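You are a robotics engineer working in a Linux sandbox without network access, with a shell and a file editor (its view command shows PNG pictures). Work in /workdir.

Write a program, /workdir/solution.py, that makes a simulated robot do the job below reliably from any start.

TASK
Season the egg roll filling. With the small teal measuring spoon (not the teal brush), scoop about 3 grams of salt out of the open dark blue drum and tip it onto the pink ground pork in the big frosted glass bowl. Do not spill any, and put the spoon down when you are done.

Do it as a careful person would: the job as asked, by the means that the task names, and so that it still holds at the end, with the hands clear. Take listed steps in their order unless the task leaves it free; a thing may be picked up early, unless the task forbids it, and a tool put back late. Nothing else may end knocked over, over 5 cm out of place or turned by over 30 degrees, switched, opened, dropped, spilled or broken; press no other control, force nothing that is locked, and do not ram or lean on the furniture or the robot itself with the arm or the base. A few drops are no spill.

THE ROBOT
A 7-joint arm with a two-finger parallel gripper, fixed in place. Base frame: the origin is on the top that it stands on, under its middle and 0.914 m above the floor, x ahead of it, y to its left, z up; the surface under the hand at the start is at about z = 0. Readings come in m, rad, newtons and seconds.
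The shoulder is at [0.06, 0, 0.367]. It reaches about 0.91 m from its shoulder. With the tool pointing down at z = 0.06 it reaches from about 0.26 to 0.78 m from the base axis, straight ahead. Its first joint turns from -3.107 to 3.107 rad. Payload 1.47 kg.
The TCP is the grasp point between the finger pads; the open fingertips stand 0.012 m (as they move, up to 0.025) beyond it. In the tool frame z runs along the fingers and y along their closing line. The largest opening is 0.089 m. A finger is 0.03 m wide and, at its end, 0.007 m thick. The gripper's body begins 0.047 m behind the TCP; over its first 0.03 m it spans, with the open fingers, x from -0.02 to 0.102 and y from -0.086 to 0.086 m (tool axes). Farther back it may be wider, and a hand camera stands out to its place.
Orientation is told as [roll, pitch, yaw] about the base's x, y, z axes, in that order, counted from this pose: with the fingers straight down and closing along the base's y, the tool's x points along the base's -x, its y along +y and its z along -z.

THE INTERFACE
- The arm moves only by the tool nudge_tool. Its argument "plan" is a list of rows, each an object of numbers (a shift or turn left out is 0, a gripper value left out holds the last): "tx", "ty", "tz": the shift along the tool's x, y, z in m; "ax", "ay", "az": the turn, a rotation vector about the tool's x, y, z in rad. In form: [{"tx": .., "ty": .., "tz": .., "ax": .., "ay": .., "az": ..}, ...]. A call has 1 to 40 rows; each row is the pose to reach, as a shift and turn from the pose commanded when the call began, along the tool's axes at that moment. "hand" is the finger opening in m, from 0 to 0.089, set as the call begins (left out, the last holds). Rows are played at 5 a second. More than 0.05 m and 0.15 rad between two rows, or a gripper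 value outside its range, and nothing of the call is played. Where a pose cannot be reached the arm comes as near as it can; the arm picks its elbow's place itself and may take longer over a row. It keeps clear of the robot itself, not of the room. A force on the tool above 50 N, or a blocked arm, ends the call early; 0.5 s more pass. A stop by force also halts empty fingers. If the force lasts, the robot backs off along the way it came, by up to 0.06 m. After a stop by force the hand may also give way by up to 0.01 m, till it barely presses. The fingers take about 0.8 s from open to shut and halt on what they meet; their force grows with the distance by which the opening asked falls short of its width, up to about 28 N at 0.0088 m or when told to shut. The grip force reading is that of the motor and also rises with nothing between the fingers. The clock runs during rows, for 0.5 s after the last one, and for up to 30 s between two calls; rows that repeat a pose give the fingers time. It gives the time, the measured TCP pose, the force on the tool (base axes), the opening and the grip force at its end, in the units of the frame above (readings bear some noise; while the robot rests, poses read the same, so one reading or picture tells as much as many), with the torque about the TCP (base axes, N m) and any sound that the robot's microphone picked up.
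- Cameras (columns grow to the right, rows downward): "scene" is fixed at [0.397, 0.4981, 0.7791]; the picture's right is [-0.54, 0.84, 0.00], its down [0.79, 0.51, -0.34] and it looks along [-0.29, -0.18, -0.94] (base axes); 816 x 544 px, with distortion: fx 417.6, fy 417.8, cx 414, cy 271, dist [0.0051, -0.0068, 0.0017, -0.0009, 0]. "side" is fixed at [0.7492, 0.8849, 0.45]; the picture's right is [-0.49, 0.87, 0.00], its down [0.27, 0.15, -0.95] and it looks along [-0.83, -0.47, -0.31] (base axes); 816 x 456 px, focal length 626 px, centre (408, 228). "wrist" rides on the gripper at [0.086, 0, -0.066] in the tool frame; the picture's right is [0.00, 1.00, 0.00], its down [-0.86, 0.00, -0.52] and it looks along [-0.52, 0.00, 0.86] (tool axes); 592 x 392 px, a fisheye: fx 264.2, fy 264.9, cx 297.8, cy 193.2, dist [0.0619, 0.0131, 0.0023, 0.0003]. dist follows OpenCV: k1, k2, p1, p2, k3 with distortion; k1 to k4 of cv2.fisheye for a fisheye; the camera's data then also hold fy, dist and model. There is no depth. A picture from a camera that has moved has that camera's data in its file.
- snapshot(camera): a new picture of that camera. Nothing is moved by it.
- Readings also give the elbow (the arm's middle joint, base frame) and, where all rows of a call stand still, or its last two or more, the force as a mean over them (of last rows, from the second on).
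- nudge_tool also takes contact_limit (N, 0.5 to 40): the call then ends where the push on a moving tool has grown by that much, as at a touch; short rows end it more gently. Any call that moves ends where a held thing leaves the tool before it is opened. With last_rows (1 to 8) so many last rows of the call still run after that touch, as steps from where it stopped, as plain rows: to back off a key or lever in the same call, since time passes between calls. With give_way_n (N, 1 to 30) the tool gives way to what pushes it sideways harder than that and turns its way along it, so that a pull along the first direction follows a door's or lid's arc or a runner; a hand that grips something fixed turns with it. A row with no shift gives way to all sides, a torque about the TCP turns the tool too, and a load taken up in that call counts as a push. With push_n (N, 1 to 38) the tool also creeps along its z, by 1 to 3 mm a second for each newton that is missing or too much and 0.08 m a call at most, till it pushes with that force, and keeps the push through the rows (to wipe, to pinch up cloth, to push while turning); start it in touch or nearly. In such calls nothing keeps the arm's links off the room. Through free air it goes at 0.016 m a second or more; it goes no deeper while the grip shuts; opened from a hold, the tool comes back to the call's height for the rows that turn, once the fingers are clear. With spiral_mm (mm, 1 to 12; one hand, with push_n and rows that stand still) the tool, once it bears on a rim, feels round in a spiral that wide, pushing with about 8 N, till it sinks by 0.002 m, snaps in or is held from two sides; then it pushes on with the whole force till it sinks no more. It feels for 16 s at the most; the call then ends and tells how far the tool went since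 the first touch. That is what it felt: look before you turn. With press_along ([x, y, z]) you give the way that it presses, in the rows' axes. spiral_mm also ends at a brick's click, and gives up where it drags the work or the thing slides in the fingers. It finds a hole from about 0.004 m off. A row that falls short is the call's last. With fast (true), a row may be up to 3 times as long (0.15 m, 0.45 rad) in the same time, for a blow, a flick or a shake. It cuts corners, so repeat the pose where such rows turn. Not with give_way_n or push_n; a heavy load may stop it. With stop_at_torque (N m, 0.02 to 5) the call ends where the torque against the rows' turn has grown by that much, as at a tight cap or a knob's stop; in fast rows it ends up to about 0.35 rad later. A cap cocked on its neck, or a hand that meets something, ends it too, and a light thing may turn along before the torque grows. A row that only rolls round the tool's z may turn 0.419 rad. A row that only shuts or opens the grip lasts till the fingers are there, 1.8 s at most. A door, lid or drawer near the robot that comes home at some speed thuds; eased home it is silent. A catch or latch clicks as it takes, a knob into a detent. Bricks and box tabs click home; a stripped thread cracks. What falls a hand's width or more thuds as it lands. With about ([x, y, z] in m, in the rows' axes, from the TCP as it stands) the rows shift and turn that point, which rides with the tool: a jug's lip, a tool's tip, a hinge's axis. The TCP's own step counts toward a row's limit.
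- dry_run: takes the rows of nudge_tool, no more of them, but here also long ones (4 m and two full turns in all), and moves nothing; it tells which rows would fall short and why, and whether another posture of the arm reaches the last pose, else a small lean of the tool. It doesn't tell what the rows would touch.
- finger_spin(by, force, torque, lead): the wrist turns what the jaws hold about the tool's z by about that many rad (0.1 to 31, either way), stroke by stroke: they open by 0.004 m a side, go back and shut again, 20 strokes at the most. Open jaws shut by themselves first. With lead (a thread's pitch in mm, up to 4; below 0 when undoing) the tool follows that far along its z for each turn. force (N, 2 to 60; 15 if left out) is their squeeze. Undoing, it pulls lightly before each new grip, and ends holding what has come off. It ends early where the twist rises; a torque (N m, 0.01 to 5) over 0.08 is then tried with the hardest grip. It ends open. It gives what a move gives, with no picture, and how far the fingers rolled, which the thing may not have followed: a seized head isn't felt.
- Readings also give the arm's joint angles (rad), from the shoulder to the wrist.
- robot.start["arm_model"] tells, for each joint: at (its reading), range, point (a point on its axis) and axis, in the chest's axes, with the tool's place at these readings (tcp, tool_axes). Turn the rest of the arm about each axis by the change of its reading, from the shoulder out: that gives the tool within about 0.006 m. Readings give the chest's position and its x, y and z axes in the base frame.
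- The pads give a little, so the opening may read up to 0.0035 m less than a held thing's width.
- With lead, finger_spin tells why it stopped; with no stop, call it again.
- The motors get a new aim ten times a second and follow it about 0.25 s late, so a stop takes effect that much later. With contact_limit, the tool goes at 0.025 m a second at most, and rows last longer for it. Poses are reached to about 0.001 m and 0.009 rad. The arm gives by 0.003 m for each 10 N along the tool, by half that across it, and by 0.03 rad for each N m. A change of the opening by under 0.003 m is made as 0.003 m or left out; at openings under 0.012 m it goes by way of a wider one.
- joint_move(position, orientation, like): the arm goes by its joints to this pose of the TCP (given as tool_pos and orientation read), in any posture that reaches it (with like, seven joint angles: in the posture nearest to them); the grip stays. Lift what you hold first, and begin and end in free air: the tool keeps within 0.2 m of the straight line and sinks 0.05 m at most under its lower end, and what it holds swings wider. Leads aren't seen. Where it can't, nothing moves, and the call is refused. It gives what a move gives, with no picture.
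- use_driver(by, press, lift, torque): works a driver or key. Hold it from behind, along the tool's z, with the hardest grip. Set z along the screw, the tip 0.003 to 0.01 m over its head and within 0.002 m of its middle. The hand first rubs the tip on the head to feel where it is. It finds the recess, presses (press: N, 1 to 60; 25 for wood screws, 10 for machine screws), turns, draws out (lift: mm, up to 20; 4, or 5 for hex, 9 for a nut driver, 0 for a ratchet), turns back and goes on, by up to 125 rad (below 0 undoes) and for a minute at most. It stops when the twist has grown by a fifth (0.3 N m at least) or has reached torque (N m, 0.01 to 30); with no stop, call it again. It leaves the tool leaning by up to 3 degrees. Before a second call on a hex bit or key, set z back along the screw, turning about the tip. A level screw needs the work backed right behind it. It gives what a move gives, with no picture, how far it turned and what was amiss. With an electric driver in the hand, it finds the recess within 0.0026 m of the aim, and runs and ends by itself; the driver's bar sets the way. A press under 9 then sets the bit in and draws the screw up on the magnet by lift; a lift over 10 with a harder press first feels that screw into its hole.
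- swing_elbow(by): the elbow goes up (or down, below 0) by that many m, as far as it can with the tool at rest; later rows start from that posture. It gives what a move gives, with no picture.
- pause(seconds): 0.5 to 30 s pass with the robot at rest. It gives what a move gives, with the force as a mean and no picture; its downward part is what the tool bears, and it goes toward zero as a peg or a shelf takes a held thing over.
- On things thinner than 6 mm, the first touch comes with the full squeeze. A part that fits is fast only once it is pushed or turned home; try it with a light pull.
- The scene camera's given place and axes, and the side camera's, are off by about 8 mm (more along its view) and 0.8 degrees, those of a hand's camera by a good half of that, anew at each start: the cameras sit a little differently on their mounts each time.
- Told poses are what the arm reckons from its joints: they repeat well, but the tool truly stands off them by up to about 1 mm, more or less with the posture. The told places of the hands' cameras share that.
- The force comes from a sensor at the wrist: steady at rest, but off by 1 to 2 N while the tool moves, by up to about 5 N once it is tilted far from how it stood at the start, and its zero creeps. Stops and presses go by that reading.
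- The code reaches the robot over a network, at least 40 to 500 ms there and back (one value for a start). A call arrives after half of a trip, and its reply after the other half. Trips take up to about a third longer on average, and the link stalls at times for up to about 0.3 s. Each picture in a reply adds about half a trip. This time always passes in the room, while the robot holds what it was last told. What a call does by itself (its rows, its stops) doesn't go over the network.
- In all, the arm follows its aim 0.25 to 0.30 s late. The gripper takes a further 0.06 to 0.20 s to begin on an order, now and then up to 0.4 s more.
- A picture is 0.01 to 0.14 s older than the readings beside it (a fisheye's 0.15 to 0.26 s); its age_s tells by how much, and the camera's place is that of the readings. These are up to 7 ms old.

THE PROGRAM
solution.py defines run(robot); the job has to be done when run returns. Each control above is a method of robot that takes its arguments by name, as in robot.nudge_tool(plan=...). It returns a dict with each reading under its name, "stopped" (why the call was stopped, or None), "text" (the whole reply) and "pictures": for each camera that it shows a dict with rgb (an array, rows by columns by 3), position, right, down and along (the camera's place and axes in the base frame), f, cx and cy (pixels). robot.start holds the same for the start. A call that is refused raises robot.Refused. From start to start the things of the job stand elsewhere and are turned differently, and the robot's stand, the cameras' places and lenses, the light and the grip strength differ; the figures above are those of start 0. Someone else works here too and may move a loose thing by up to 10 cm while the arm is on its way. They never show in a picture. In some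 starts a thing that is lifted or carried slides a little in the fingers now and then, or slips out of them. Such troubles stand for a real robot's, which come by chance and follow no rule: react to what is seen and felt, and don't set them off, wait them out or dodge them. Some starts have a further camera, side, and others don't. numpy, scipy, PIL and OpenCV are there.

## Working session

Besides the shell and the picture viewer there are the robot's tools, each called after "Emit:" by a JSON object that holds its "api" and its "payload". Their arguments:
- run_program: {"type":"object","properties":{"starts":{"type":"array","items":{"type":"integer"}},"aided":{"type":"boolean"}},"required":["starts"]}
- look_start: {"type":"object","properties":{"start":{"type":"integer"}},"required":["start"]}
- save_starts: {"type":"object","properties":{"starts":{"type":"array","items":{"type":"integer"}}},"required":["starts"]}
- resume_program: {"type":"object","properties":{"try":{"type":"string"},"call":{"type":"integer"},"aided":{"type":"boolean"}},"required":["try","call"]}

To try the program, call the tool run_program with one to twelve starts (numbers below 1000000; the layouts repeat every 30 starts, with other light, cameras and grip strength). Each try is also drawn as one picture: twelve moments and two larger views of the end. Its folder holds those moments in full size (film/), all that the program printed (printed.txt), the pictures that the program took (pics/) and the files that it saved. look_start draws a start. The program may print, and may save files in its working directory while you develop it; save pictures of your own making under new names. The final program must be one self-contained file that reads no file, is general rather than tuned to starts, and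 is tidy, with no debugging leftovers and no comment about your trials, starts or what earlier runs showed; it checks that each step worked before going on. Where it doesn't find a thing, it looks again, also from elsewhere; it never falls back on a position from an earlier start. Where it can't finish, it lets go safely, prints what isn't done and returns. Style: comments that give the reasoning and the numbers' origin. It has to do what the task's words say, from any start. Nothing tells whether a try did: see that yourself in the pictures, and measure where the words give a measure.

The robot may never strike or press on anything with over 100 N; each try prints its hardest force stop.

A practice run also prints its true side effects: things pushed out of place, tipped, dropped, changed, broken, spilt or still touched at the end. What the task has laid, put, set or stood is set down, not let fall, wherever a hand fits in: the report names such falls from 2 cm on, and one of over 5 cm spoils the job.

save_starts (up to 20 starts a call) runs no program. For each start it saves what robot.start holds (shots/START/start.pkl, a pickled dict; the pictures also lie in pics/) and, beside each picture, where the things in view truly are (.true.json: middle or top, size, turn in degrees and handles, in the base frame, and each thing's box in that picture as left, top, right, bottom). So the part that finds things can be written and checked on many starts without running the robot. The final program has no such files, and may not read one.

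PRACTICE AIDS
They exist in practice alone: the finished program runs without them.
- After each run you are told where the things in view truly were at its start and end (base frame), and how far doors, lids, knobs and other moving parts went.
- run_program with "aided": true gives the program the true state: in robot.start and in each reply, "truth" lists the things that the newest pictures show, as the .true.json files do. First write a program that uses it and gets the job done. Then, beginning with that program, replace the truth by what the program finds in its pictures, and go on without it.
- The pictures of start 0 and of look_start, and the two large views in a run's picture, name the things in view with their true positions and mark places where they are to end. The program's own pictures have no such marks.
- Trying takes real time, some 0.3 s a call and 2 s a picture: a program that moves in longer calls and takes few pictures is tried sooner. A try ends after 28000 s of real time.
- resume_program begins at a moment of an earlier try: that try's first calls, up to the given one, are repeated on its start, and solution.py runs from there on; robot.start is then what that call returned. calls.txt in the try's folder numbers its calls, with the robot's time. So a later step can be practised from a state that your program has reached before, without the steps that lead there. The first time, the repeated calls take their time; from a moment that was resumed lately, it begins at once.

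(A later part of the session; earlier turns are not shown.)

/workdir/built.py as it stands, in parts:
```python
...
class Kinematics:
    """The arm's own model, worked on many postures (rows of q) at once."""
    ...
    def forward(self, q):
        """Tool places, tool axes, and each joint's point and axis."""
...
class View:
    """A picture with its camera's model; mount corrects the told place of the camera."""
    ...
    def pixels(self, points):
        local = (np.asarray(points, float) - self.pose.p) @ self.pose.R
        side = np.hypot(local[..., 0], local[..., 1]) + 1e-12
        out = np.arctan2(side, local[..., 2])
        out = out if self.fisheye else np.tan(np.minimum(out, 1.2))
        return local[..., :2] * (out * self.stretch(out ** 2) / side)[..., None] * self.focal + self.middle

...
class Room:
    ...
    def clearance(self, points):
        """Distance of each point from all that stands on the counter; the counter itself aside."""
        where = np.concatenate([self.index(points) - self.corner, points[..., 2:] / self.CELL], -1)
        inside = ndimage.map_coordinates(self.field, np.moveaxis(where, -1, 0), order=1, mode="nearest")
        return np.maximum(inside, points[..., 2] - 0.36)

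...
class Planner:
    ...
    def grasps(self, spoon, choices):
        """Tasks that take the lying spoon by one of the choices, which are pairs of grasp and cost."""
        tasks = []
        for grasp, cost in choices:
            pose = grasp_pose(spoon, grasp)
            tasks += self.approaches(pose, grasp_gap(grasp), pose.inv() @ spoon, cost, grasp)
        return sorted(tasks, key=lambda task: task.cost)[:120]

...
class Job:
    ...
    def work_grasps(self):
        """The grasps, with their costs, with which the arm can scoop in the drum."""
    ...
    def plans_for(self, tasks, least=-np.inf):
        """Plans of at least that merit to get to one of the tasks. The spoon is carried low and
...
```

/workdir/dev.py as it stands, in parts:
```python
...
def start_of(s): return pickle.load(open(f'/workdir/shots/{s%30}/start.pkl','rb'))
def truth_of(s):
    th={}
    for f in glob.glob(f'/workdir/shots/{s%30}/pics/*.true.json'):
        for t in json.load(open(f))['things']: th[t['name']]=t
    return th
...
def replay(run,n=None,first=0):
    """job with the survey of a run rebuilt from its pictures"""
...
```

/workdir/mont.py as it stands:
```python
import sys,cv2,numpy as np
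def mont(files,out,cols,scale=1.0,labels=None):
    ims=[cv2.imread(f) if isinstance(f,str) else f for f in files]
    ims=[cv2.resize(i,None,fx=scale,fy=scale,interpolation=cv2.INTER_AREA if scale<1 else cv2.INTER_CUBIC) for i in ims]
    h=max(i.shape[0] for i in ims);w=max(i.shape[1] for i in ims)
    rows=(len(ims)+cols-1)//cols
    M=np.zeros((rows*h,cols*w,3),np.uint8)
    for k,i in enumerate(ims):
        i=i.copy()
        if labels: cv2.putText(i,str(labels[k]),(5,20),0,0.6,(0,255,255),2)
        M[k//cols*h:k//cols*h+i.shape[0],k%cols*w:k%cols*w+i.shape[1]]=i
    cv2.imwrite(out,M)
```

```bash
cd /workdir; sed -n 290,560p src/i_job.py; cat tr.py ed.py dev.py mk.py
```

```text
            if len(tasks) == 30:
                plans, tasks = self.plans_for(tasks), []
                if plans:
                    break
        plan = self.begin(plans or self.plans_for(tasks))
        if plan is None:
            raise Trouble("found no place to put the spoon down")
        self.way_out, hover, pose = plan.task.poses
        self.go([hover], contact_limit=GUARD)
        self.touch_down(pose)
        self.spoon, self.hold = plan.task.note, None
        self.arm.set_gap(gap)
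        self.back_out()

    def plans_for(self, tasks, least=-np.inf):
        """Plans of at least that merit to get to one of the tasks. The spoon is carried low and
        direct where the arm can, and never swung by the joints while there is salt in it."""
        plans = []
        if not (self.hold and self.load >= EMPTY):
            plans += self.planner.by_swing(tasks)
        if self.hold:
            plans += self.planner.by_transit(tasks, self.arm.pose, self.arm.joints, self.arm.gap, self.hold)
        return sorted((plan for plan in plans if plan.merit > least),
                      key=lambda plan: 0.25 * (plan.lead is None) - plan.merit)

    def take_spoon(self):
        """Gets the spoon into a working grasp, moving it first if it lies too tight for one."""
        self.choices = self.choices or self.work_grasps()
        self.arm.set_gap(PEEP_GAP)
        for attempt in range(8):
            if plan := self.begin(self.plans_for(self.planner.grasps(self.spoon, self.choices), -0.15)):
                if self.pick(plan):
                    self.weigh()
                    return
            else:
                self.make_room(attempt)
            self.find_spoon_again()
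        raise Trouble("could not get hold of the spoon")

    def make_room(self, attempt):
        """Moves the spoon to a freer place: by any sound grasp, else by drawing it, else by a tight grasp."""
        grasps = self.plans_for(self.planner.grasps(self.spoon, ANY_GRASPS))
        plan = self.begin(plan for plan in grasps if plan.merit > -0.2)
        if plan is None:
            slides = self.plans_for(self.planner.slides(self.spoon, ANY_GRASPS[::3]))
            if plan := self.begin(rotated(slides, attempt ** 2)):
                return self.slide(plan)
        plan = plan or self.begin(grasps)
        if plan is None:
            raise Trouble("the hand can't get at the spoon")
        if self.pick(plan):
            self.put_down(self.choices)

    def renew_grasp(self):
        """Lays the spoon down and takes it anew if it has slid far in the fingers. Gives whether it did.

        The handle tapers towards the cup, so each slide brings the cup nearer, by up to 15 mm, and
        from 25 mm on the spoon is hardly held. A spoon may also drop as it is lifted, which would
        spill what is in it, so the salt goes back into the drum first."""
        if -self.hold.inv().apply(pad_corner(HELD_GAP))[0] > 0.042:
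            return False
        self.return_salt()
        self.put_down(self.choices)
        self.find_spoon_again()
        self.take_spoon()
        return True

    # -- the salt

    def weigh(self):
        """Grams of salt in the level cup, as counted in a new picture."""
        self.check_spoon_in_hand()
        self.load = GRAIN * count_grains(self.view, self.arm.pose @ self.hold)
        return self.load

    def follow(self, place, radius, top):
        """From over a vessel: how far it stands from the place where it was, as someone may have moved it."""
        for _ in range(3):
            self.check_spoon_in_hand()
            seen, fit = rim_near([self.view], place, radius, top, 0.11)
            if fit > 0.3 or apart(seen, place) < 0.006:   # from low down, little of the rim is in sight
                return seen - place
            self.go([self.arm.pose.shifted(0.07 * UP)], step=CARRY)
        raise Trouble("the drum or the bowl is no longer where it was")

    def tips_on_pork(self):
        return self.planner.tips(level(self.pork, BOWL_TOP + 0.03), 0.28, self.hold)

    def tips_in_drum(self):
        return self.planner.tips(level(self.drum, DRUM_TOP + 0.027), 0.2, self.hold)

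    def tipping_allowed(self, scoops):
        """Those of the plans to scoop after which the arm has several ways to tip the cup out,
        both on the pork and back into the drum: its posture can't be changed once there is salt."""
        tips = self.tips_on_pork(), self.tips_in_drum()
        for plan in scoops[:24]:
            if all(len(self.planner.by_transit(tasks, plan.task.poses[-1], plan.end, HELD_GAP, self.hold)) >= 3
                   for tasks in tips):
                yield plan

    def go_to_drum(self):
        """Brings the spoon over the drum. Gives the azimuth and dip of the strokes."""
        for _ in range(3):
            scoops = self.plans_for(self.planner.scoops(self.drum, self.salt, self.hold))
            plan = self.begin(self.tipping_allowed(scoops))
            if plan is None:
                break
            shift = self.follow(self.drum, DRUM_RADIUS, DRUM_TOP)
            self.room.carry_over(self.drum, self.drum + shift, DRUM_RADIUS)
            self.drum = self.drum + shift
            if np.linalg.norm(shift) < 0.008:
                return plan.task.note
            self.settle()
        raise Trouble("found no way to scoop")

    def turn_over(self, plan):
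        """From the start of a tipping plan: turns the cup over and back. Gives whether it is empty."""
        poses = plan.task.poses
        for shake in (0.0, 0.006, 0.012):
            stopped = self.arm.move(poses[1:] + [poses[-1].shifted(z * shake * UP) for z in (1, 0, 1, 0, 0)],
                                    step=0.018, turn_step=0.13)
            self.check_hold(stopped)
            reached = np.argmin([np.linalg.norm(turn_vector(pose.R.T @ self.arm.pose.R)) for pose in poses])
            self.go(poses[:max(reached, 1)][::-1], step=0.025, turn_step=0.13)
            if self.weigh() < EMPTY:
                return True
            if reached < len(poses) - 1:
                break
        return False

    def empty_cup(self, tips, check=None):
        """Tips the salt out by one of the plans that tips makes; if some stays, by another."""
        failed = 0
        for _ in range(5):
            plan = self.begin(rotated(self.plans_for(tips()), 2 * failed))
            if plan is None:
                break
            if (check is None or check(plan)) and self.arm.can_follow(plan.task.poses):
                if self.turn_over(plan):
                    return
                failed += 1
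        raise Trouble("found no way to tip the salt out")

    def return_salt(self):
        if self.load >= EMPTY:
            self.empty_cup(self.tips_in_drum)

    def measure_out(self):
        """Strokes through the salt, each time a little deeper, till the cup holds the amount.

        What is in the cup stays there in a stroke. Once the cup bites, 1 mm more adds about 1 g."""
        stroke, slack, idle = None, 0.33, 0
        for _ in range(40):
            if self.load >= WANTED + slack:
                stroke, slack = None, min(slack + 0.06, 0.55)
                self.depth -= 0.0005 * (self.load - WANTED)
                self.return_salt()
            if self.renew_grasp() or stroke is None:
                stroke = self.go_to_drum()
            if self.load > WANTED - slack:
                return
            before, self.load = self.load, WANTED   # it counts as full till it is weighed
            self.go([spoon @ self.hold.inv() for spoon in scoop_path(self.drum, self.salt, *stroke, self.depth)],
                    step=0.005, turn_step=0.08, contact_limit=2 * GUARD)
            missing = WANTED - self.weigh()
            print(f"stroke {self.depth:.4f} {self.load:.2f}", end="; ")
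            if missing > 0:
                idle = idle + 1 if self.load < before + GRAIN else 0
                self.depth = min(self.depth + max(0.0006 * (missing - 0.4), 0.0002) + 0.0003 * idle, DEEPEST)
        raise Trouble("could not measure out the salt")

    def sprinkle(self):
        """Carries the level spoon over the pork and empties it there."""
        looked = False

        def over_pork(plan):
            nonlocal looked
            if not looked:
                looked = True
                shift = self.follow(self.bowl, BOWL_RADIUS, BOWL_TOP)
                print("bowl", (self.arm.pose @ self.hold).p.round(3), round(GRAIN * count_grains(self.view, self.arm.pose @ self.hold), 2), end="; ")
                if np.linalg.norm(shift) > 0.012:
                    self.room.carry_over(self.bowl, self.bowl + shift, BOWL_RADIUS)
                    self.bowl, self.pork = self.bowl + shift, self.pork + shift
                    self.settle()
                    return False
            if not self.arm.is_at(plan.task.poses[0]):
                return False
            self.given = self.given or self.load
            return True

        self.empty_cup(self.tips_on_pork, over_pork)

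    # -- the whole

    def work(self):
        """The job from where it stands, with the spoon lying at a known place."""
        self.take_spoon()
        if not self.given:
            self.measure_out()
        if self.load >= EMPTY:
            self.sprinkle()
        self.put_down()
        self.find_spoon_again()

    def let_go(self):
        """After a mishap: salt back into the drum, the spoon onto the counter, the hand clear."""
        with suppress(Trouble):
            self.back_out()
        with suppress(Trouble):
            if self.hold and not self.given:
                self.return_salt()
        with suppress(Trouble):
            if self.hold:
                self.put_down()
        if self.hold:   # no way was found: lower it onto whatever is below
            self.arm.move([self.arm.pose.at_height(0.0)], step=0.005, contact_limit=3)
            self.part_with_spoon()
            self.arm.set_gap(self.arm.gap + SPARE_GAP)
        self.way_out = None
        with suppress(Trouble):
            self.rise()

    def season(self):
        """Does the job, and takes it up again after mishaps. Gives whether it got to the end.

        A lost spoon is looked for. After other trouble the map is in doubt, so it is made anew."""
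        take_stock, surveys = self.survey, 0
        for _ in range(8):
            try:
                take_stock()
                self.work()
                self.rise()
                return True
            except Lost as lost:
                print(f"Mishap: {lost}.")
                take_stock = self.find_spoon_again
            except Trouble as trouble:
                print(f"Mishap: {trouble}.")
                take_stock, surveys = self.survey, surveys + 1
                if surveys == 3:
                    break
                self.let_go()
        self.let_go()
        return False


def run(robot):
    job = Job(robot)
    if job.season():
        print(f"About {job.given:.1f} g of salt are on the pork, and the spoon is put down.")
    elif job.given:
        print("Not done: the salt is tipped on the pork, but the spoon isn't known to be put down properly.")
    else:
        print("Not done: no salt has been put on the pork.")
def trace(cls,name):
    f=getattr(cls,name)
    def g(self,*a,**k):
        try: r=f(self,*a,**k)
        except Trouble as e:
            if not isinstance(e,Lost): print(f"{self.arm.reading['t']:.0f} {name}!",end='; ')
            raise
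        x=r
        if isinstance(r,Plan):
            n=r.task.note
            if isinstance(n,tuple) and isinstance(n[1],Pose): n=[n[0],*n[1].p[:2]]
            x=f"{r.merit:.2f} {'sw' if r.lead is None else 'tr'} {'' if n is None else np.round(n.p[:2] if isinstance(n,Pose) else n,2).tolist()}".replace(', ',',')
        elif name=='find_spoon_again': x=np.round(self.spoon.p[:2],3).tolist()
        elif isinstance(r,(float,np.ndarray)): x=round(float(np.linalg.norm(r) if name=='follow' else r)*1000)
        if (r is False and name=='renew_grasp') or (name=='check_spoon_in_hand' and r<0.004) or (name=='follow' and x<4) or (name=='touch_down' and abs(x)<2): return r
        print(f"{self.arm.reading['t']:.0f} {name[:5]} {'' if x is None else x}",end='; ')
        return r
    setattr(cls,name,g)
for n in ('survey','begin','pick','slide','put_down','touch_down','check_spoon_in_hand','follow','turn_over','renew_grasp','find_spoon_again'): trace(Job,n)
_run=run
class Spy:
    def __init__(s,r): s.r=r
    def __getattr__(s,n):
        f=getattr(s.r,n)
        if n not in ('nudge_tool','joint_move'): return f
        def g(**k):
            r=f(**k)
            if r['stopped'] and k.get('contact_limit')!=3 or 'short by' in r['text'] or '50 N' in r['text']:
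                print(f"[{r['t']:.0f} {n} z{r['tool_pos'][2]:.3f} {str(r['stopped'])[:50]} {r['text'][r['text'].find('short by')-45:][:80] if 'short by' in r['text'] else ''}]",end=' ')
            return r
        return g
def run(robot): _run(Spy(robot))
def sub(p,*pairs):
    s=open(p).read()
    for a,b in pairs:
        if isinstance(a,tuple): i=s.index(a[0]);j=s.index(a[1],i) if a[1] else len(s);s=s[:i]+b+s[j:]
        else:
            assert a in s,a
            s=s.replace(a,b)
    open(p,'w').write(s)
import glob,json,os,pickle,sys,time,cv2,numpy as np
from mont import mont
np.set_printoptions(precision=4,suppress=True,linewidth=160)
SRC=''.join(open(f).read() for f in sorted(glob.glob('/workdir/src/[a-z]_*.py')))
open('/workdir/built.py','w').write(SRC)
from built import *
def load(f):
    d=json.load(open(f[:-4]+'.json'));d['rgb']=cv2.imread(f)[...,::-1].copy();return d
def start_of(s): return pickle.load(open(f'/workdir/shots/{s%30}/start.pkl','rb'))
def truth_of(s):
    th={}
    for f in glob.glob(f'/workdir/shots/{s%30}/pics/*.true.json'):
        for t in json.load(open(f))['things']: th[t['name']]=t
    return th
def seat_of(s):
    st=start_of(s)
    class R: start=st
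    return Arm(R).pose.inv()@View(st['pictures']['wrist']).told
def wrist_views(run,gap=0.089):
    s=int(run.split('start')[-1]);seat=seat_of(s);out=[]
    for f in sorted(glob.glob(run+'/pics/*_wrist.png')):
        v=View(load(f));v.tool=v.told@seat.inv();v.name=os.path.basename(f)[:3]
        v.hide([v.tool.apply(p) for p in finger_parts(gap)+body_parts()[:1]]);out.append(v)
    return s,out
class Fake:
    def __init__(s,st): s.start=st
def replay(run,n=None,first=0):
    """job with the survey of a run rebuilt from its pictures"""
    f=f'/workdir/v/J{os.path.basename(run)}_{first}.pkl'
    s=int(run.split('start')[-1]);job=Job(Fake(start_of(s)))
    if os.path.exists(f): job.stations,job.mount=pickle.load(open(f,'rb'))
    else:
        calls=[l.split() for l in open(run+'/calls.txt')];names=[c[-1] for c in calls];pat='joint_move pause snapshot nudge_tool pause snapshot nudge_tool pause snapshot'.split()
        at=[i for i in range(first,len(names)) if names[i:i+9]==pat]
        at=[a for k,a in enumerate(at) if a-at[0]<=13*k][:n]
        V=wrist_views(run)[1][1:]
        for a in at:
            job.stations.append([V[names[:a+j].count('snapshot')] for j in (2,5,8)])
        job.mount=align([v for st in job.stations for v in st],job.mount,True)
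        pickle.dump((job.stations,job.mount),open(f,'wb'))
    job.spoon=find_spoon([v for st in job.stations[:3] for v in st]);job.find_things();job.salt=job.room.salt_level(job.drum);job.room.take_out(job.spoon);job.settle();return job
def hmap(z):
    im=cv2.applyColorMap(np.clip(np.maximum(z+0.005,0)**0.6*600,0,255).astype(np.uint8),cv2.COLORMAP_TURBO);im[z==-1]=0;return im
def brief(pl,n=2): return [(round(float(p.merit),2),round(float(p.task.cost),2),np.round(p.task.note,2).tolist() if isinstance(p.task.note,tuple) else None) for p in pl[:n]]
import sys,glob
S=''.join(open(f).read() for f in sorted(glob.glob('/workdir/src/[a-z]_*.py')))
for f in sys.argv[1:]: S+='\n\n'+open(f).read()
compile(S,'s','exec');open('/workdir/solution.py','w').write(S)
```

```bash
cd /workdir; cp -r src src_bak6; head -c 1500 runs/033_start108/printed.txt; echo; cat > t4.py <<'E'
from dev import *
job=replay('runs/033_start108')
P=job.planner
print(job.spoon.p,job.drum,job.bowl)
ch=job.work_grasps();print(ch)
pl=job.plans_for(P.grasps(job.spoon,ch),-0.15)
for p in pl[:8]:
    j=P.model.forward(p.end[None])[2][0]
    axis=np.concatenate([np.linspace(j[a],j[b],6) for a,b in((3,5),(5,6))])
    print(round(p.merit,2),p.task.note,p.posture.round(2),p.end.round(2),P.room.clearance(axis).round(3))
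q=np.array([0.527,0.986,-0.243,2.056,-1.726,-0.998,0.103]);j=P.model.forward(q[None])[2][0];print(j)
axis=np.concatenate([np.linspace(j[a],j[b],6) for a,b in((3,5),(5,6))]);print(P.room.clearance(axis))
E
python t4.py
```

```text
63 surve ; 90 begin 0.17 sw [0.08,0.0,0.79,0.0]; 104 touch 12; 104 pick False; 111 find_ [0.277, 0.381]; 117 begin 0.11 sw [0.08,0.0,0.79,0.0]; 131 touch 22; 131 pick False; 139 find_ [0.277, 0.381]; 144 begin 0.11 sw [0.08,0.0,0.79,0.0]; 159 touch 22; 159 pick False; 167 find_ [0.277, 0.381]; 172 begin 0.11 sw [0.08,0.0,0.79,0.0]; 187 touch 23; 187 pick False; 194 find_ [0.278, 0.381]; 200 begin 0.11 sw [0.08,0.0,0.79,0.0]; 214 touch 11; 214 pick False; 221 find_ [0.277, 0.381]; 227 begin 0.11 sw [0.08,0.0,0.79,0.0]; 241 touch 22; 241 pick False; 249 find_ [0.277, 0.381]; 254 begin 0.10 sw [0.08,0.0,0.79,0.0]; 268 touch 22; 268 pick False; 276 find_ [0.277, 0.381]; 282 begin 0.11 sw [0.08,0.0,0.79,0.0]; 296 touch 12; 296 pick False; 303 find_ [0.277, 0.381]; Mishap: could not get hold of the spoon.
371 surve ; 401 begin 0.17 sw [0.08,0.0,0.79,0.0]; 415 touch 23; 415 pick False; 422 find_ [0.277, 0.381]; 428 begin 0.17 sw [0.08,0.0,0.79,0.0]; 441 touch 11; 441 pick False; 449 find_ [0.277, 0.381]; 454 begin 0.16 sw [0.08,0.0,0.79,0.0]; 469 touch 22; 469 pick False; 476 find_ [0.277, 0.381]; 482 begin 0.16 sw [0.08,0.0,0.79,0.0]; 495 touch 11; 495 pick False; 503 find_ [0.278, 0.381]; 509 begin 0.17 sw [0.08,0.0,0.79,0.0]; 522 touch 11; 522 pick False; 530 find_ [0.277, 0.381]; 536 begin 0.17 sw [0.08,0.0,0.79,0.0]; 550 touch 11; 550 pick False; 558 find_ [0.277, 0.381]; 564 begin 0.17 sw [0.08,0.0,0.79,0.0]; 578 touch 22; 578 pick False; 586 find_ [0.277, 0.381]; 592 begin 0.
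[0.2745 0.3804 0.0145] [0.4732 0.175  0.    ] [0.4542 0.497  0.    ]
[(Grasp(back=0.075, azimuth=0.0, lean=np.float64(0.7853981633974483), roll=0.0), np.float64(0.0)), (Grasp(back=0.085, azimuth=0.0, lean=np.float64(0.7853981633974483), roll=0.0), np.float64(0.09966236692089814)), (Grasp(back=0.075, azimuth=0.0, lean=np.float64(0.9250245035569946), roll=0.0), np.float64(0.04524591881992118)), (Grasp(back=0.085, azimuth=0.0, lean=np.float64(0.9250245035569946), roll=0.0), np.float64(0.14582372090317575)), (Grasp(back=0.075, azimuth=0.0, lean=np.float64(1.0471975511965976), roll=0.0), np.float64(0.14134500157960167)), (Grasp(back=0.085, azimuth=0.0, lean=np.float64(1.0471975511965976), roll=0.0), np.float64(0.24101312969831712)), (Grasp(back=0.075, azimuth=0.0, lean=np.float64(0.6632251157578453), roll=0.0), np.float64(0.25419431258128017)), (Grasp(back=0.085, azimuth=0.0, lean=np.float64(0.6632251157578453), roll=0.0), np.float64(0.3533931114559694))]
0.17 Grasp(back=0.075, azimuth=0.0, lean=np.float64(0.7853981633974483), roll=0.0) [ 0.83  0.19 -0.49  1.88 -2.26 -1.37  1.1 ] [ 0.56  1.02 -0.26  2.05 -1.69 -1.02  0.07] [0.26  0.249 0.231 0.163 0.098 0.039 0.039 0.033 0.031 0.041 0.053 0.068]
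0.15 Grasp(back=0.075, azimuth=0.0, lean=np.float64(0.7853981633974483), roll=0.0) [ 0.58 -0.34 -0.1   2.31  0.79  1.29 -1.86] [ 0.6   0.61 -0.03  2.34  1.47  0.81 -2.88] [0.251 0.263 0.269 0.256 0.214 0.146 0.146 0.125 0.105 0.088 0.075 0.068]
0.14 Grasp(back=0.075, azimuth=0.0, lean=np.float64(0.7853981633974483), roll=0.0) [ 0.76 -0.36 -0.25  2.32  0.74  1.25 -1.82] [ 0.77  0.62 -0.2   2.34  1.52  0.89 -2.89] [0.251 0.263 0.273 0.259 0.215 0.146 0.146 0.124 0.105 0.087 0.075 0.068]
-0.02 Grasp(back=0.075, azimuth=0.0, lean=np.float64(0.6632251157578453), roll=0.0) [ 0.75  0.16 -0.33  1.81 -2.4  -1.32  1.26] [ 0.47  0.91 -0.13  2.09 -1.8  -0.78  0.18] [0.264 0.252 0.242 0.189 0.12  0.052 0.052 0.046 0.048 0.055 0.066 0.083]
-0.02 Grasp(back=0.075, azimuth=0.0, lean=np.float64(0.6632251157578453), roll=0.0) [ 0.63 -0.36 -0.08  2.29  0.67  1.25 -1.74] [ 0.67  0.56 -0.01  2.37  1.46  0.66 -2.8 ] [0.248 0.259 0.272 0.266 0.234 0.168 0.168 0.147 0.127 0.109 0.093 0.083]
-0.12 Grasp(back=0.085, azimuth=0.0, lean=np.float64(0.6632251157578453), roll=0.0) [ 0.61 -0.36 -0.09  2.28  0.67  1.27 -1.76] [ 0.65  0.56 -0.02  2.37  1.44  0.67 -2.8 ] [0.248 0.259 0.272 0.264 0.231 0.165 0.165 0.143 0.122 0.103 0.087 0.075]
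-0.13 Grasp(back=0.085, azimuth=0.0, lean=np.float64(0.6632251157578453), roll=0.0) [ 0.76  0.16 -0.36  1.81 -2.4  -1.33  1.23] [ 0.47  0.92 -0.15  2.09 -1.81 -0.81  0.17] [0.264 0.251 0.242 0.189 0.121 0.053 0.053 0.046 0.045 0.051 0.06  0.075]
[[0.0602 0.     0.367 ]
 [0.0602 0.     0.367 ]
 [0.2714 0.123  0.5288]
 [0.302  0.1262 0.4862]
 [0.4344 0.1089 0.1615]
 [0.4344 0.1089 0.1615]
 [0.3698 0.2127 0.1461]]
[0.2606 0.2491 0.2399 0.1731 0.1069 0.0439 0.0439 0.0374 0.0337 0.0412 0.0513 0.0651]
```

```bash
cd /workdir; cat > t5.py <<'E'
from dev import *
for s in range(30):
    st=start_of(s);th=truth_of(s)
    p=np.array(st['tool_pos']);b=lambda v:round(float(np.degrees(np.arctan2(v[1],v[0]-0.06))))
    names={k:v for k,v in th.items() if any(w in k for w in('spoon','drum','salt','bowl'))}
    print(s,p.round(2),b(p),np.round(st['joint angles'],2)[:3],{k[:12]:b(v.get('middle',v.get('top'))) for k,v in names.items()})
E
python t5.py; head -c 900 runs/033_start105/printed.txt; echo; head -12 runs/033_start105/calls.txt; ls shots
```

```text
[1 nudge_tool z0.285 stopped in row 2: the arm was blocked (arm near th ] 1 survey!; Mishap: the arm was stopped: stopped in row 2: the arm was blocked (arm near the robot's body); the commanded pose is now the measured one.
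[2 nudge_tool z0.289 stopped in row 2: the arm was blocked (arm near th ] [7 joint_move z0.408 the arm was blocked (arm near the robot's body); t ] 77 surve ; 94 begin ; 94 begin ; 103 begin 0.04 sw [0.18,0.43]; 122 slide ; 130 find_ [0.177, 0.44]; 140 begin 0.21 sw [0.08,0.0,0.79,0.0]; 161 pick True; 178 begin 0.36 sw [2.09,0.96]; 191 check 9; stroke 0.0040 0.83; stroke 0.0051 2.67; 216 check 6; stroke 0.0053 2.76; 221 begin 0.32 tr ; bowl [0.068 0.628 0.18 ] 2.84; 239 turn_ True; 244 begin -0.05 tr [0.09,0.5]; 254 touch 2; 259 put_d ; 265 find_ [0.094, 0.501]; About 2.8 g of salt are on the pork, and the spoon is put down.

1 0.9 s nudge_tool
2 1.9 s nudge_tool
3 3.5 s nudge_tool
4 6.7 s joint_move
5 9.3 s joint_move
6 10.6 s pause
7 10.8 s snapshot
8 12.0 s nudge_tool
9 13.2 s pause
10 13.4 s snapshot
11 14.7 s nudge_tool
12 15.9 s pause
0
1
10
11
12
13
14
15
16
17
18
19
2
20
21
22
23
24
25
26
27
28
29
3
4
5
6
7
8
9Traceback (most recent call last):
  File "/workdir/t5.py", line 6, in <module>
    print(s,p.round(2),b(p),np.round(st['joint angles'],2)[:3],{k[:12]:b(v.get('middle',v.get('top'))) for k,v in names.items()})
                                                                       ~^^^^^^^^^^^^^^^^^^^^^^^^^^^^^^
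  File "/workdir/t5.py", line 4, in <lambda>
    p=np.array(st['tool_pos']);b=lambda v:round(float(np.degrees(np.arctan2(v[1],v[0]-0.06))))
                                                                            ~^^^
TypeError: 'NoneType' object is not subscriptable
```

```bash
cd /workdir; cat > t5.py <<'E'
from dev import *
print(list(truth_of(0).items())[:2])
for s in range(30):
    st=start_of(s);th=truth_of(s)
    p=np.array(st['tool_pos']);b=lambda v:round(float(np.degrees(np.arctan2(v[1],v[0]-0.06))))
    pos=lambda v:[x for k,x in v.items() if isinstance(x,list) and len(x)==3][0]
    names={k:v for k,v in th.items() if any(w in k for w in('spoon','drum','salt','bowl'))}
    print(s,p.round(2),b(p),np.round(st['joint angles'],2)[:3],[(k[:6],b(pos(v))) for k,v in names.items()])
E
python t5.py; cat runs/033_start105/pics/000_wrist.json
```

```text
[('teal measuring spoon', {'name': 'teal measuring spoon', 'centre': [0.027, 0.458, 0.003], 'size': [0.13, 0.031, 0.014], 'yaw': 39.0, 'tilt': 5, 'foot_top_z': [-0.01, 0.016], 'handles': [[0.044, 0.471, 0.005]], 'box': [482, 211, 503, 273]}), ('salt drum', {'name': 'salt drum', 'centre': [0.26, 0.46, 0.064], 'size': [0.092, 0.092, 0.128], 'yaw': 0.0, 'tilt': 0, 'foot_top_z': [0.0, 0.128], 'box': [408, 300, 469, 369]})]
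0 [0.14 0.35 0.34] 77 [ 1.21 -0.39  0.11] [('teal m', 94), ('salt d', 67), ('froste', 93)]
1 [0.13 0.42 0.31] 81 [ 1.3  -0.12  0.11] [('teal m', 98), ('salt d', 67), ('froste', 93)]
2 [-0.05  0.39  0.27] 106 [ 1.74 -0.14  0.11] [('teal m', 95), ('salt d', 67), ('froste', 93), ('big fl', 125)]
3 [0.32 0.37 0.31] 54 [ 0.82 -0.03  0.13] [('teal m', 63), ('salt d', 29), ('froste', 56)]
4 [0.31 0.32 0.37] 52 [ 0.8  -0.22  0.11] [('teal m', 48), ('salt d', 23), ('froste', 51)]
5 [0.22 0.32 0.27] 63 [ 0.98 -0.32  0.12] [('teal m', 97), ('salt d', 67), ('froste', 93)]
6 [0.15 0.46 0.34] 79 [1.28 0.   0.1 ] [('teal m', 45), ('salt d', 23), ('froste', 51), ('big fl', 85)]
7 [0.08 0.51 0.3 ] 87 [1.42 0.16 0.1 ] [('teal m', 87), ('salt d', 67), ('froste', 93)]
8 [0.11 0.51 0.33] 84 [1.38 0.14 0.09] [('teal m', 89), ('salt d', 67), ('froste', 93)]
9 [-0.15  0.34  0.31] 122 [ 2.46 -0.21 -0.31] [('teal m', 88), ('salt d', 67), ('froste', 93), ('big fl', 125)]
10 [-0.03  0.52  0.35] 100 [1.66 0.19 0.09] [('teal m', 91), ('salt d', 67), ('froste', 93), ('big fl', 125)]
11 [0.18 0.49 0.38] 76 [1.24 0.1  0.1 ] [('teal m', 52), ('salt d', 23), ('froste', 51), ('big fl', 85)]
12 [0.15 0.45 0.28] 79 [1.27 0.01 0.1 ] [('teal m', 46), ('salt d', 23), ('froste', 51), ('big fl', 85)]
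13 [0.4  0.13 0.38] 21 [ 1.3  -0.58 -0.74] [('teal m', 59), ('salt d', 23), ('froste', 51)]
14 [0.41 0.14 0.38] 23 [ 1.31 -0.51 -0.75] [('teal m', -12), ('salt d', -15), ('froste', 8), ('big fl', 26)]
15 [0.12 0.34 0.3 ] 79 [ 1.27 -0.39  0.1 ] [('teal m', 82), ('salt d', 67), ('froste', 93)]
16 [-0.08  0.39  0.33] 110 [ 1.8  -0.2   0.11] [('teal m', 93), ('salt d', 67), ('froste', 93), ('big fl', 125)]
17 [0.07 0.38 0.37] 89 [ 1.43 -0.33  0.11] [('teal m', 48), ('salt d', 23), ('froste', 51), ('big fl', 85)]
18 [0.46 0.06 0.28] 8 [ 1.51 -0.58 -1.24] [('teal m', 55), ('salt d', 23), ('froste', 51)]
19 [0.1  0.42 0.34] 85 [ 1.37 -0.16  0.11] [('teal m', 91), ('salt d', 67), ('froste', 93)]
20 [0.35 0.38 0.3 ] 53 [0.82 0.07 0.1 ] [('teal m', 51), ('salt d', 23), ('froste', 51), ('big fl', 85)]
21 [0.36 0.15 0.32] 26 [ 1.09 -0.53 -0.57] [('teal m', 54), ('salt d', 18), ('froste', 47)]
22 [-0.11  0.39  0.31] 114 [ 1.88 -0.13  0.11] [('teal m', 94), ('salt d', 67), ('froste', 93), ('big fl', 125)]
23 [ 0.24 -0.38  0.3 ] -65 [-1.19 -0.12  0.06] [('teal m', 23), ('salt d', -38), ('froste', -6)]
24 [0.27 0.29 0.33] 53 [ 0.79 -0.39  0.13] [('teal m', 57), ('salt d', 23), ('froste', 51)]
25 [0.35 0.38 0.37] 53 [0.82 0.02 0.1 ] [('teal m', 37), ('salt d', 23), ('froste', 51)]
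26 [0.41 0.22 0.36] 32 [ 0.98 -0.23 -0.39] [('teal m', 54), ('salt d', 23), ('froste', 51)]
27 [0.18 0.43 0.34] 74 [ 1.19 -0.08  0.1 ] [('teal m', 91), ('salt d', 67), ('froste', 93)]
28 [0.28 0.29 0.35] 52 [ 0.76 -0.38  0.13] [('teal m', 56), ('salt d', 23), ('froste', 51)]
29 [0.34 0.12 0.37] 24 [ 1.   -0.68 -0.44] [('teal m', 86), ('salt d', 18), ('froste', 47)]
{"position": [-0.2932, 0.4697, 0.346], "right": [-0.0004, 1.0, 0.0014], "down": [0.8565, -0.0003, 0.5162], "along": [0.5162, 0.0014, -0.8565], "f": 264.2, "cx": 297.8, "cy": 193.2, "fy": 264.9, "dist": [0.0619, 0.0131, 0.0023, 0.0003], "model": "fisheye", "age_s": 0.205}
```

```bash
cd /workdir; cat x.py; for r in runs/034* runs/035* runs/036*; do echo $r; head -c 1500 $r/printed.txt; echo; done; ls runs/033_start105/pics | head -5; ls runs/033_start105
```

```text
def run(robot):
    arm=Arm(robot);P=arm.pose;print(robot.start['text'][:420].replace('\n','|'))
    b=azimuth_of(P.p)
    for name,d in (('up',[0,0,.12]),('cw',.1*heading(b-np.pi/2)),('ccw',.1*heading(b+np.pi/2)),('out',.1*heading(b)),('in',-.1*heading(b)),('cwup',.1*heading(b-np.pi/2)+.12*UP)):
        a=robot.dry_run(plan=arm.rows(fill_in([P,P.shifted(np.array(d))],.02,1)));print(name,a['text'][:200].replace('\n','|'))
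    print(arm.move([P.shifted(.1*heading(b-np.pi/2))]),arm.joints);print(arm.move([arm.pose.at_height(TRAVEL)]),arm.joints)
runs/034_start108
t: 103.6
tool_pos: [0.32, 0.306, 0.0402]
orientation: [0.009, 0.784, -1.072]
contact_force: [0.0, 0.1, 0.1]
ft_torque: [-0.03, -0.06, -0.02]
finger_gap: 0.0252
grasp_force: 0.0
joint angles: [0.527, 0.986, -0.243, 2.056, -1.726, -0.998, 0.103]
elbow: [0.3019, 0.1261, 0.486]
joints allow a turn about the tool's z of: [2.967, -4.189]
the forearm leant on something, up to 29 N
chest position: [0.0, 0.0, 0.3669]
chest axes: [[1.0, 0.0, 0.0002], [0.0, 1.0, 0.0001], [-0.0002, -0.0001, 1.0]]
stops so far: 1
stopped in row 10: the arm was blocked (forearm on something outside); the commanded pose is now the measured one

runs/035_start105
t: 0.9
tool_pos: [-0.2083, 0.47, 0.2849]
orientation: [0.009, 0.004, 0.0]
contact_force: [0.3, 0.0, 1.5]
ft_torque: [0.01, 0.08, -0.01]
finger_gap: 0.0889
grasp_force: 0.5
joint angles: [1.738, 0.288, 0.389, 1.827, -0.126, 1.042, -0.965]
elbow: [0.0191, 0.1241, 0.634]
joints allow a turn about the tool's z of: [0.0, -2.618]
chest position: [-0.0001, -0.0001, 0.3669]
chest axes: [[1.0, 0.0, 0.0], [0.0, 1.0, 0.0001], [0.0, -0.0001, 1.0]]
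stops so far: 1
stopped in row 2: the arm was blocked (arm near the robot's body); the commanded pose is now the measured one

runs/036_start105
t: 0.0|tool_pos: [-0.2079, 0.4688, 0.2791]|orientation: [0.0, 0.0, 0.0]|contact_force: [0.0, 0.0, 0.0]|ft_torque: [0.0, 0.0, 0.0]|finger_gap: 0.0889|grasp_force: 0.1|joint angles: [1.747, 0.293, 0.382, 1.833, -0.126, 1.038, -0.965]|elbow: [0.0181, 0.126, 0.6329]|chest position: [-0.0001, -0.0001, 0.3669]|chest axes: [[1.0, 0.0, 0.0], [0.0, 1.0, 0.0], [0.0, 0.0, 1.0]]
up every row is in reach
cw every row is in reach
ccw every row is in reach
out every row is in reach
in every row is in reach
cwup every row is in reach
None [ 1.597  0.288  0.34   1.834 -0.108  1.037 -1.162]
None [ 1.576  0.22   0.379  1.548 -0.082  1.389 -1.18 ]

000_scene.json
000_scene.png
000_side.json
000_side.png
000_wrist.json
calls.txt
film
film.png
pics
printed.txt
solution.py
```

View /workdir/runs/033_start105/pics/000_scene.png

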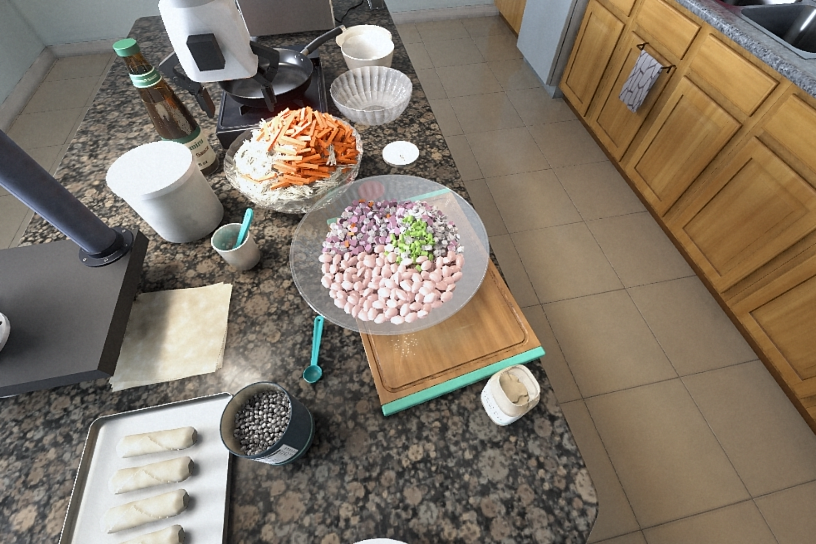

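```bash
cd /workdir; cat > t5.py <<'E'
from dev import *
ims=[]
for s in (9,22,16,2):
    st=start_of(s);K=Kinematics(st);j=K.forward(np.array([st['joint angles']]))[2][0]
    print(s,st['joint angles'],st['elbow'],j[3].round(3),j[5].round(3),list(st['pictures']))
    for n in ('scene','side'):
        if n in st['pictures']:
            v=View(st['pictures'][n]);im=v.rgb[...,::-1].copy()
            for z in np.arange(0.1,0.9,0.1):
                u=v.pixels(np.array([[-0.07,0.17,z]]))[0];cv2.circle(im,tuple(np.clip(u,-5000,5000).astype(int).tolist()),3,(0,0,255),-1)
            ims.append(cv2.resize(im,(510,320)))
        else: ims.append(np.zeros((320,510,3),np.uint8))
cv2.imwrite('v/a.png',np.vstack([np.hstack(ims[i:i+2]) for i in range(0,8,2)]))
E
python t5.py
```

```text
9 [2.461, -0.211, -0.311, 2.313, -0.075, 1.031, -0.948] [0.0799, 0.004, 0.6639] [0.08  0.005 0.664] [-0.11   0.279  0.554] ['scene', 'wrist', 'side']
22 [1.88, -0.126, 0.11, 2.217, 0.016, 1.051, -1.161] [0.05, 0.0119, 0.6641] [0.05  0.013 0.664] [-0.085  0.32   0.561] ['scene', 'wrist', 'side']
16 [1.803, -0.195, 0.113, 2.243, 0.024, 1.091, -1.237] [0.0549, -0.0068, 0.665] [ 0.056 -0.007  0.665] [-0.057  0.314  0.576] ['scene', 'wrist', 'side']
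2 [1.745, -0.141, 0.106, 2.363, 0.019, 0.922, -1.302] [0.0531, 0.0088, 0.6641] [0.053 0.01  0.665] [-0.033  0.317  0.518] ['scene', 'wrist', 'side']
```

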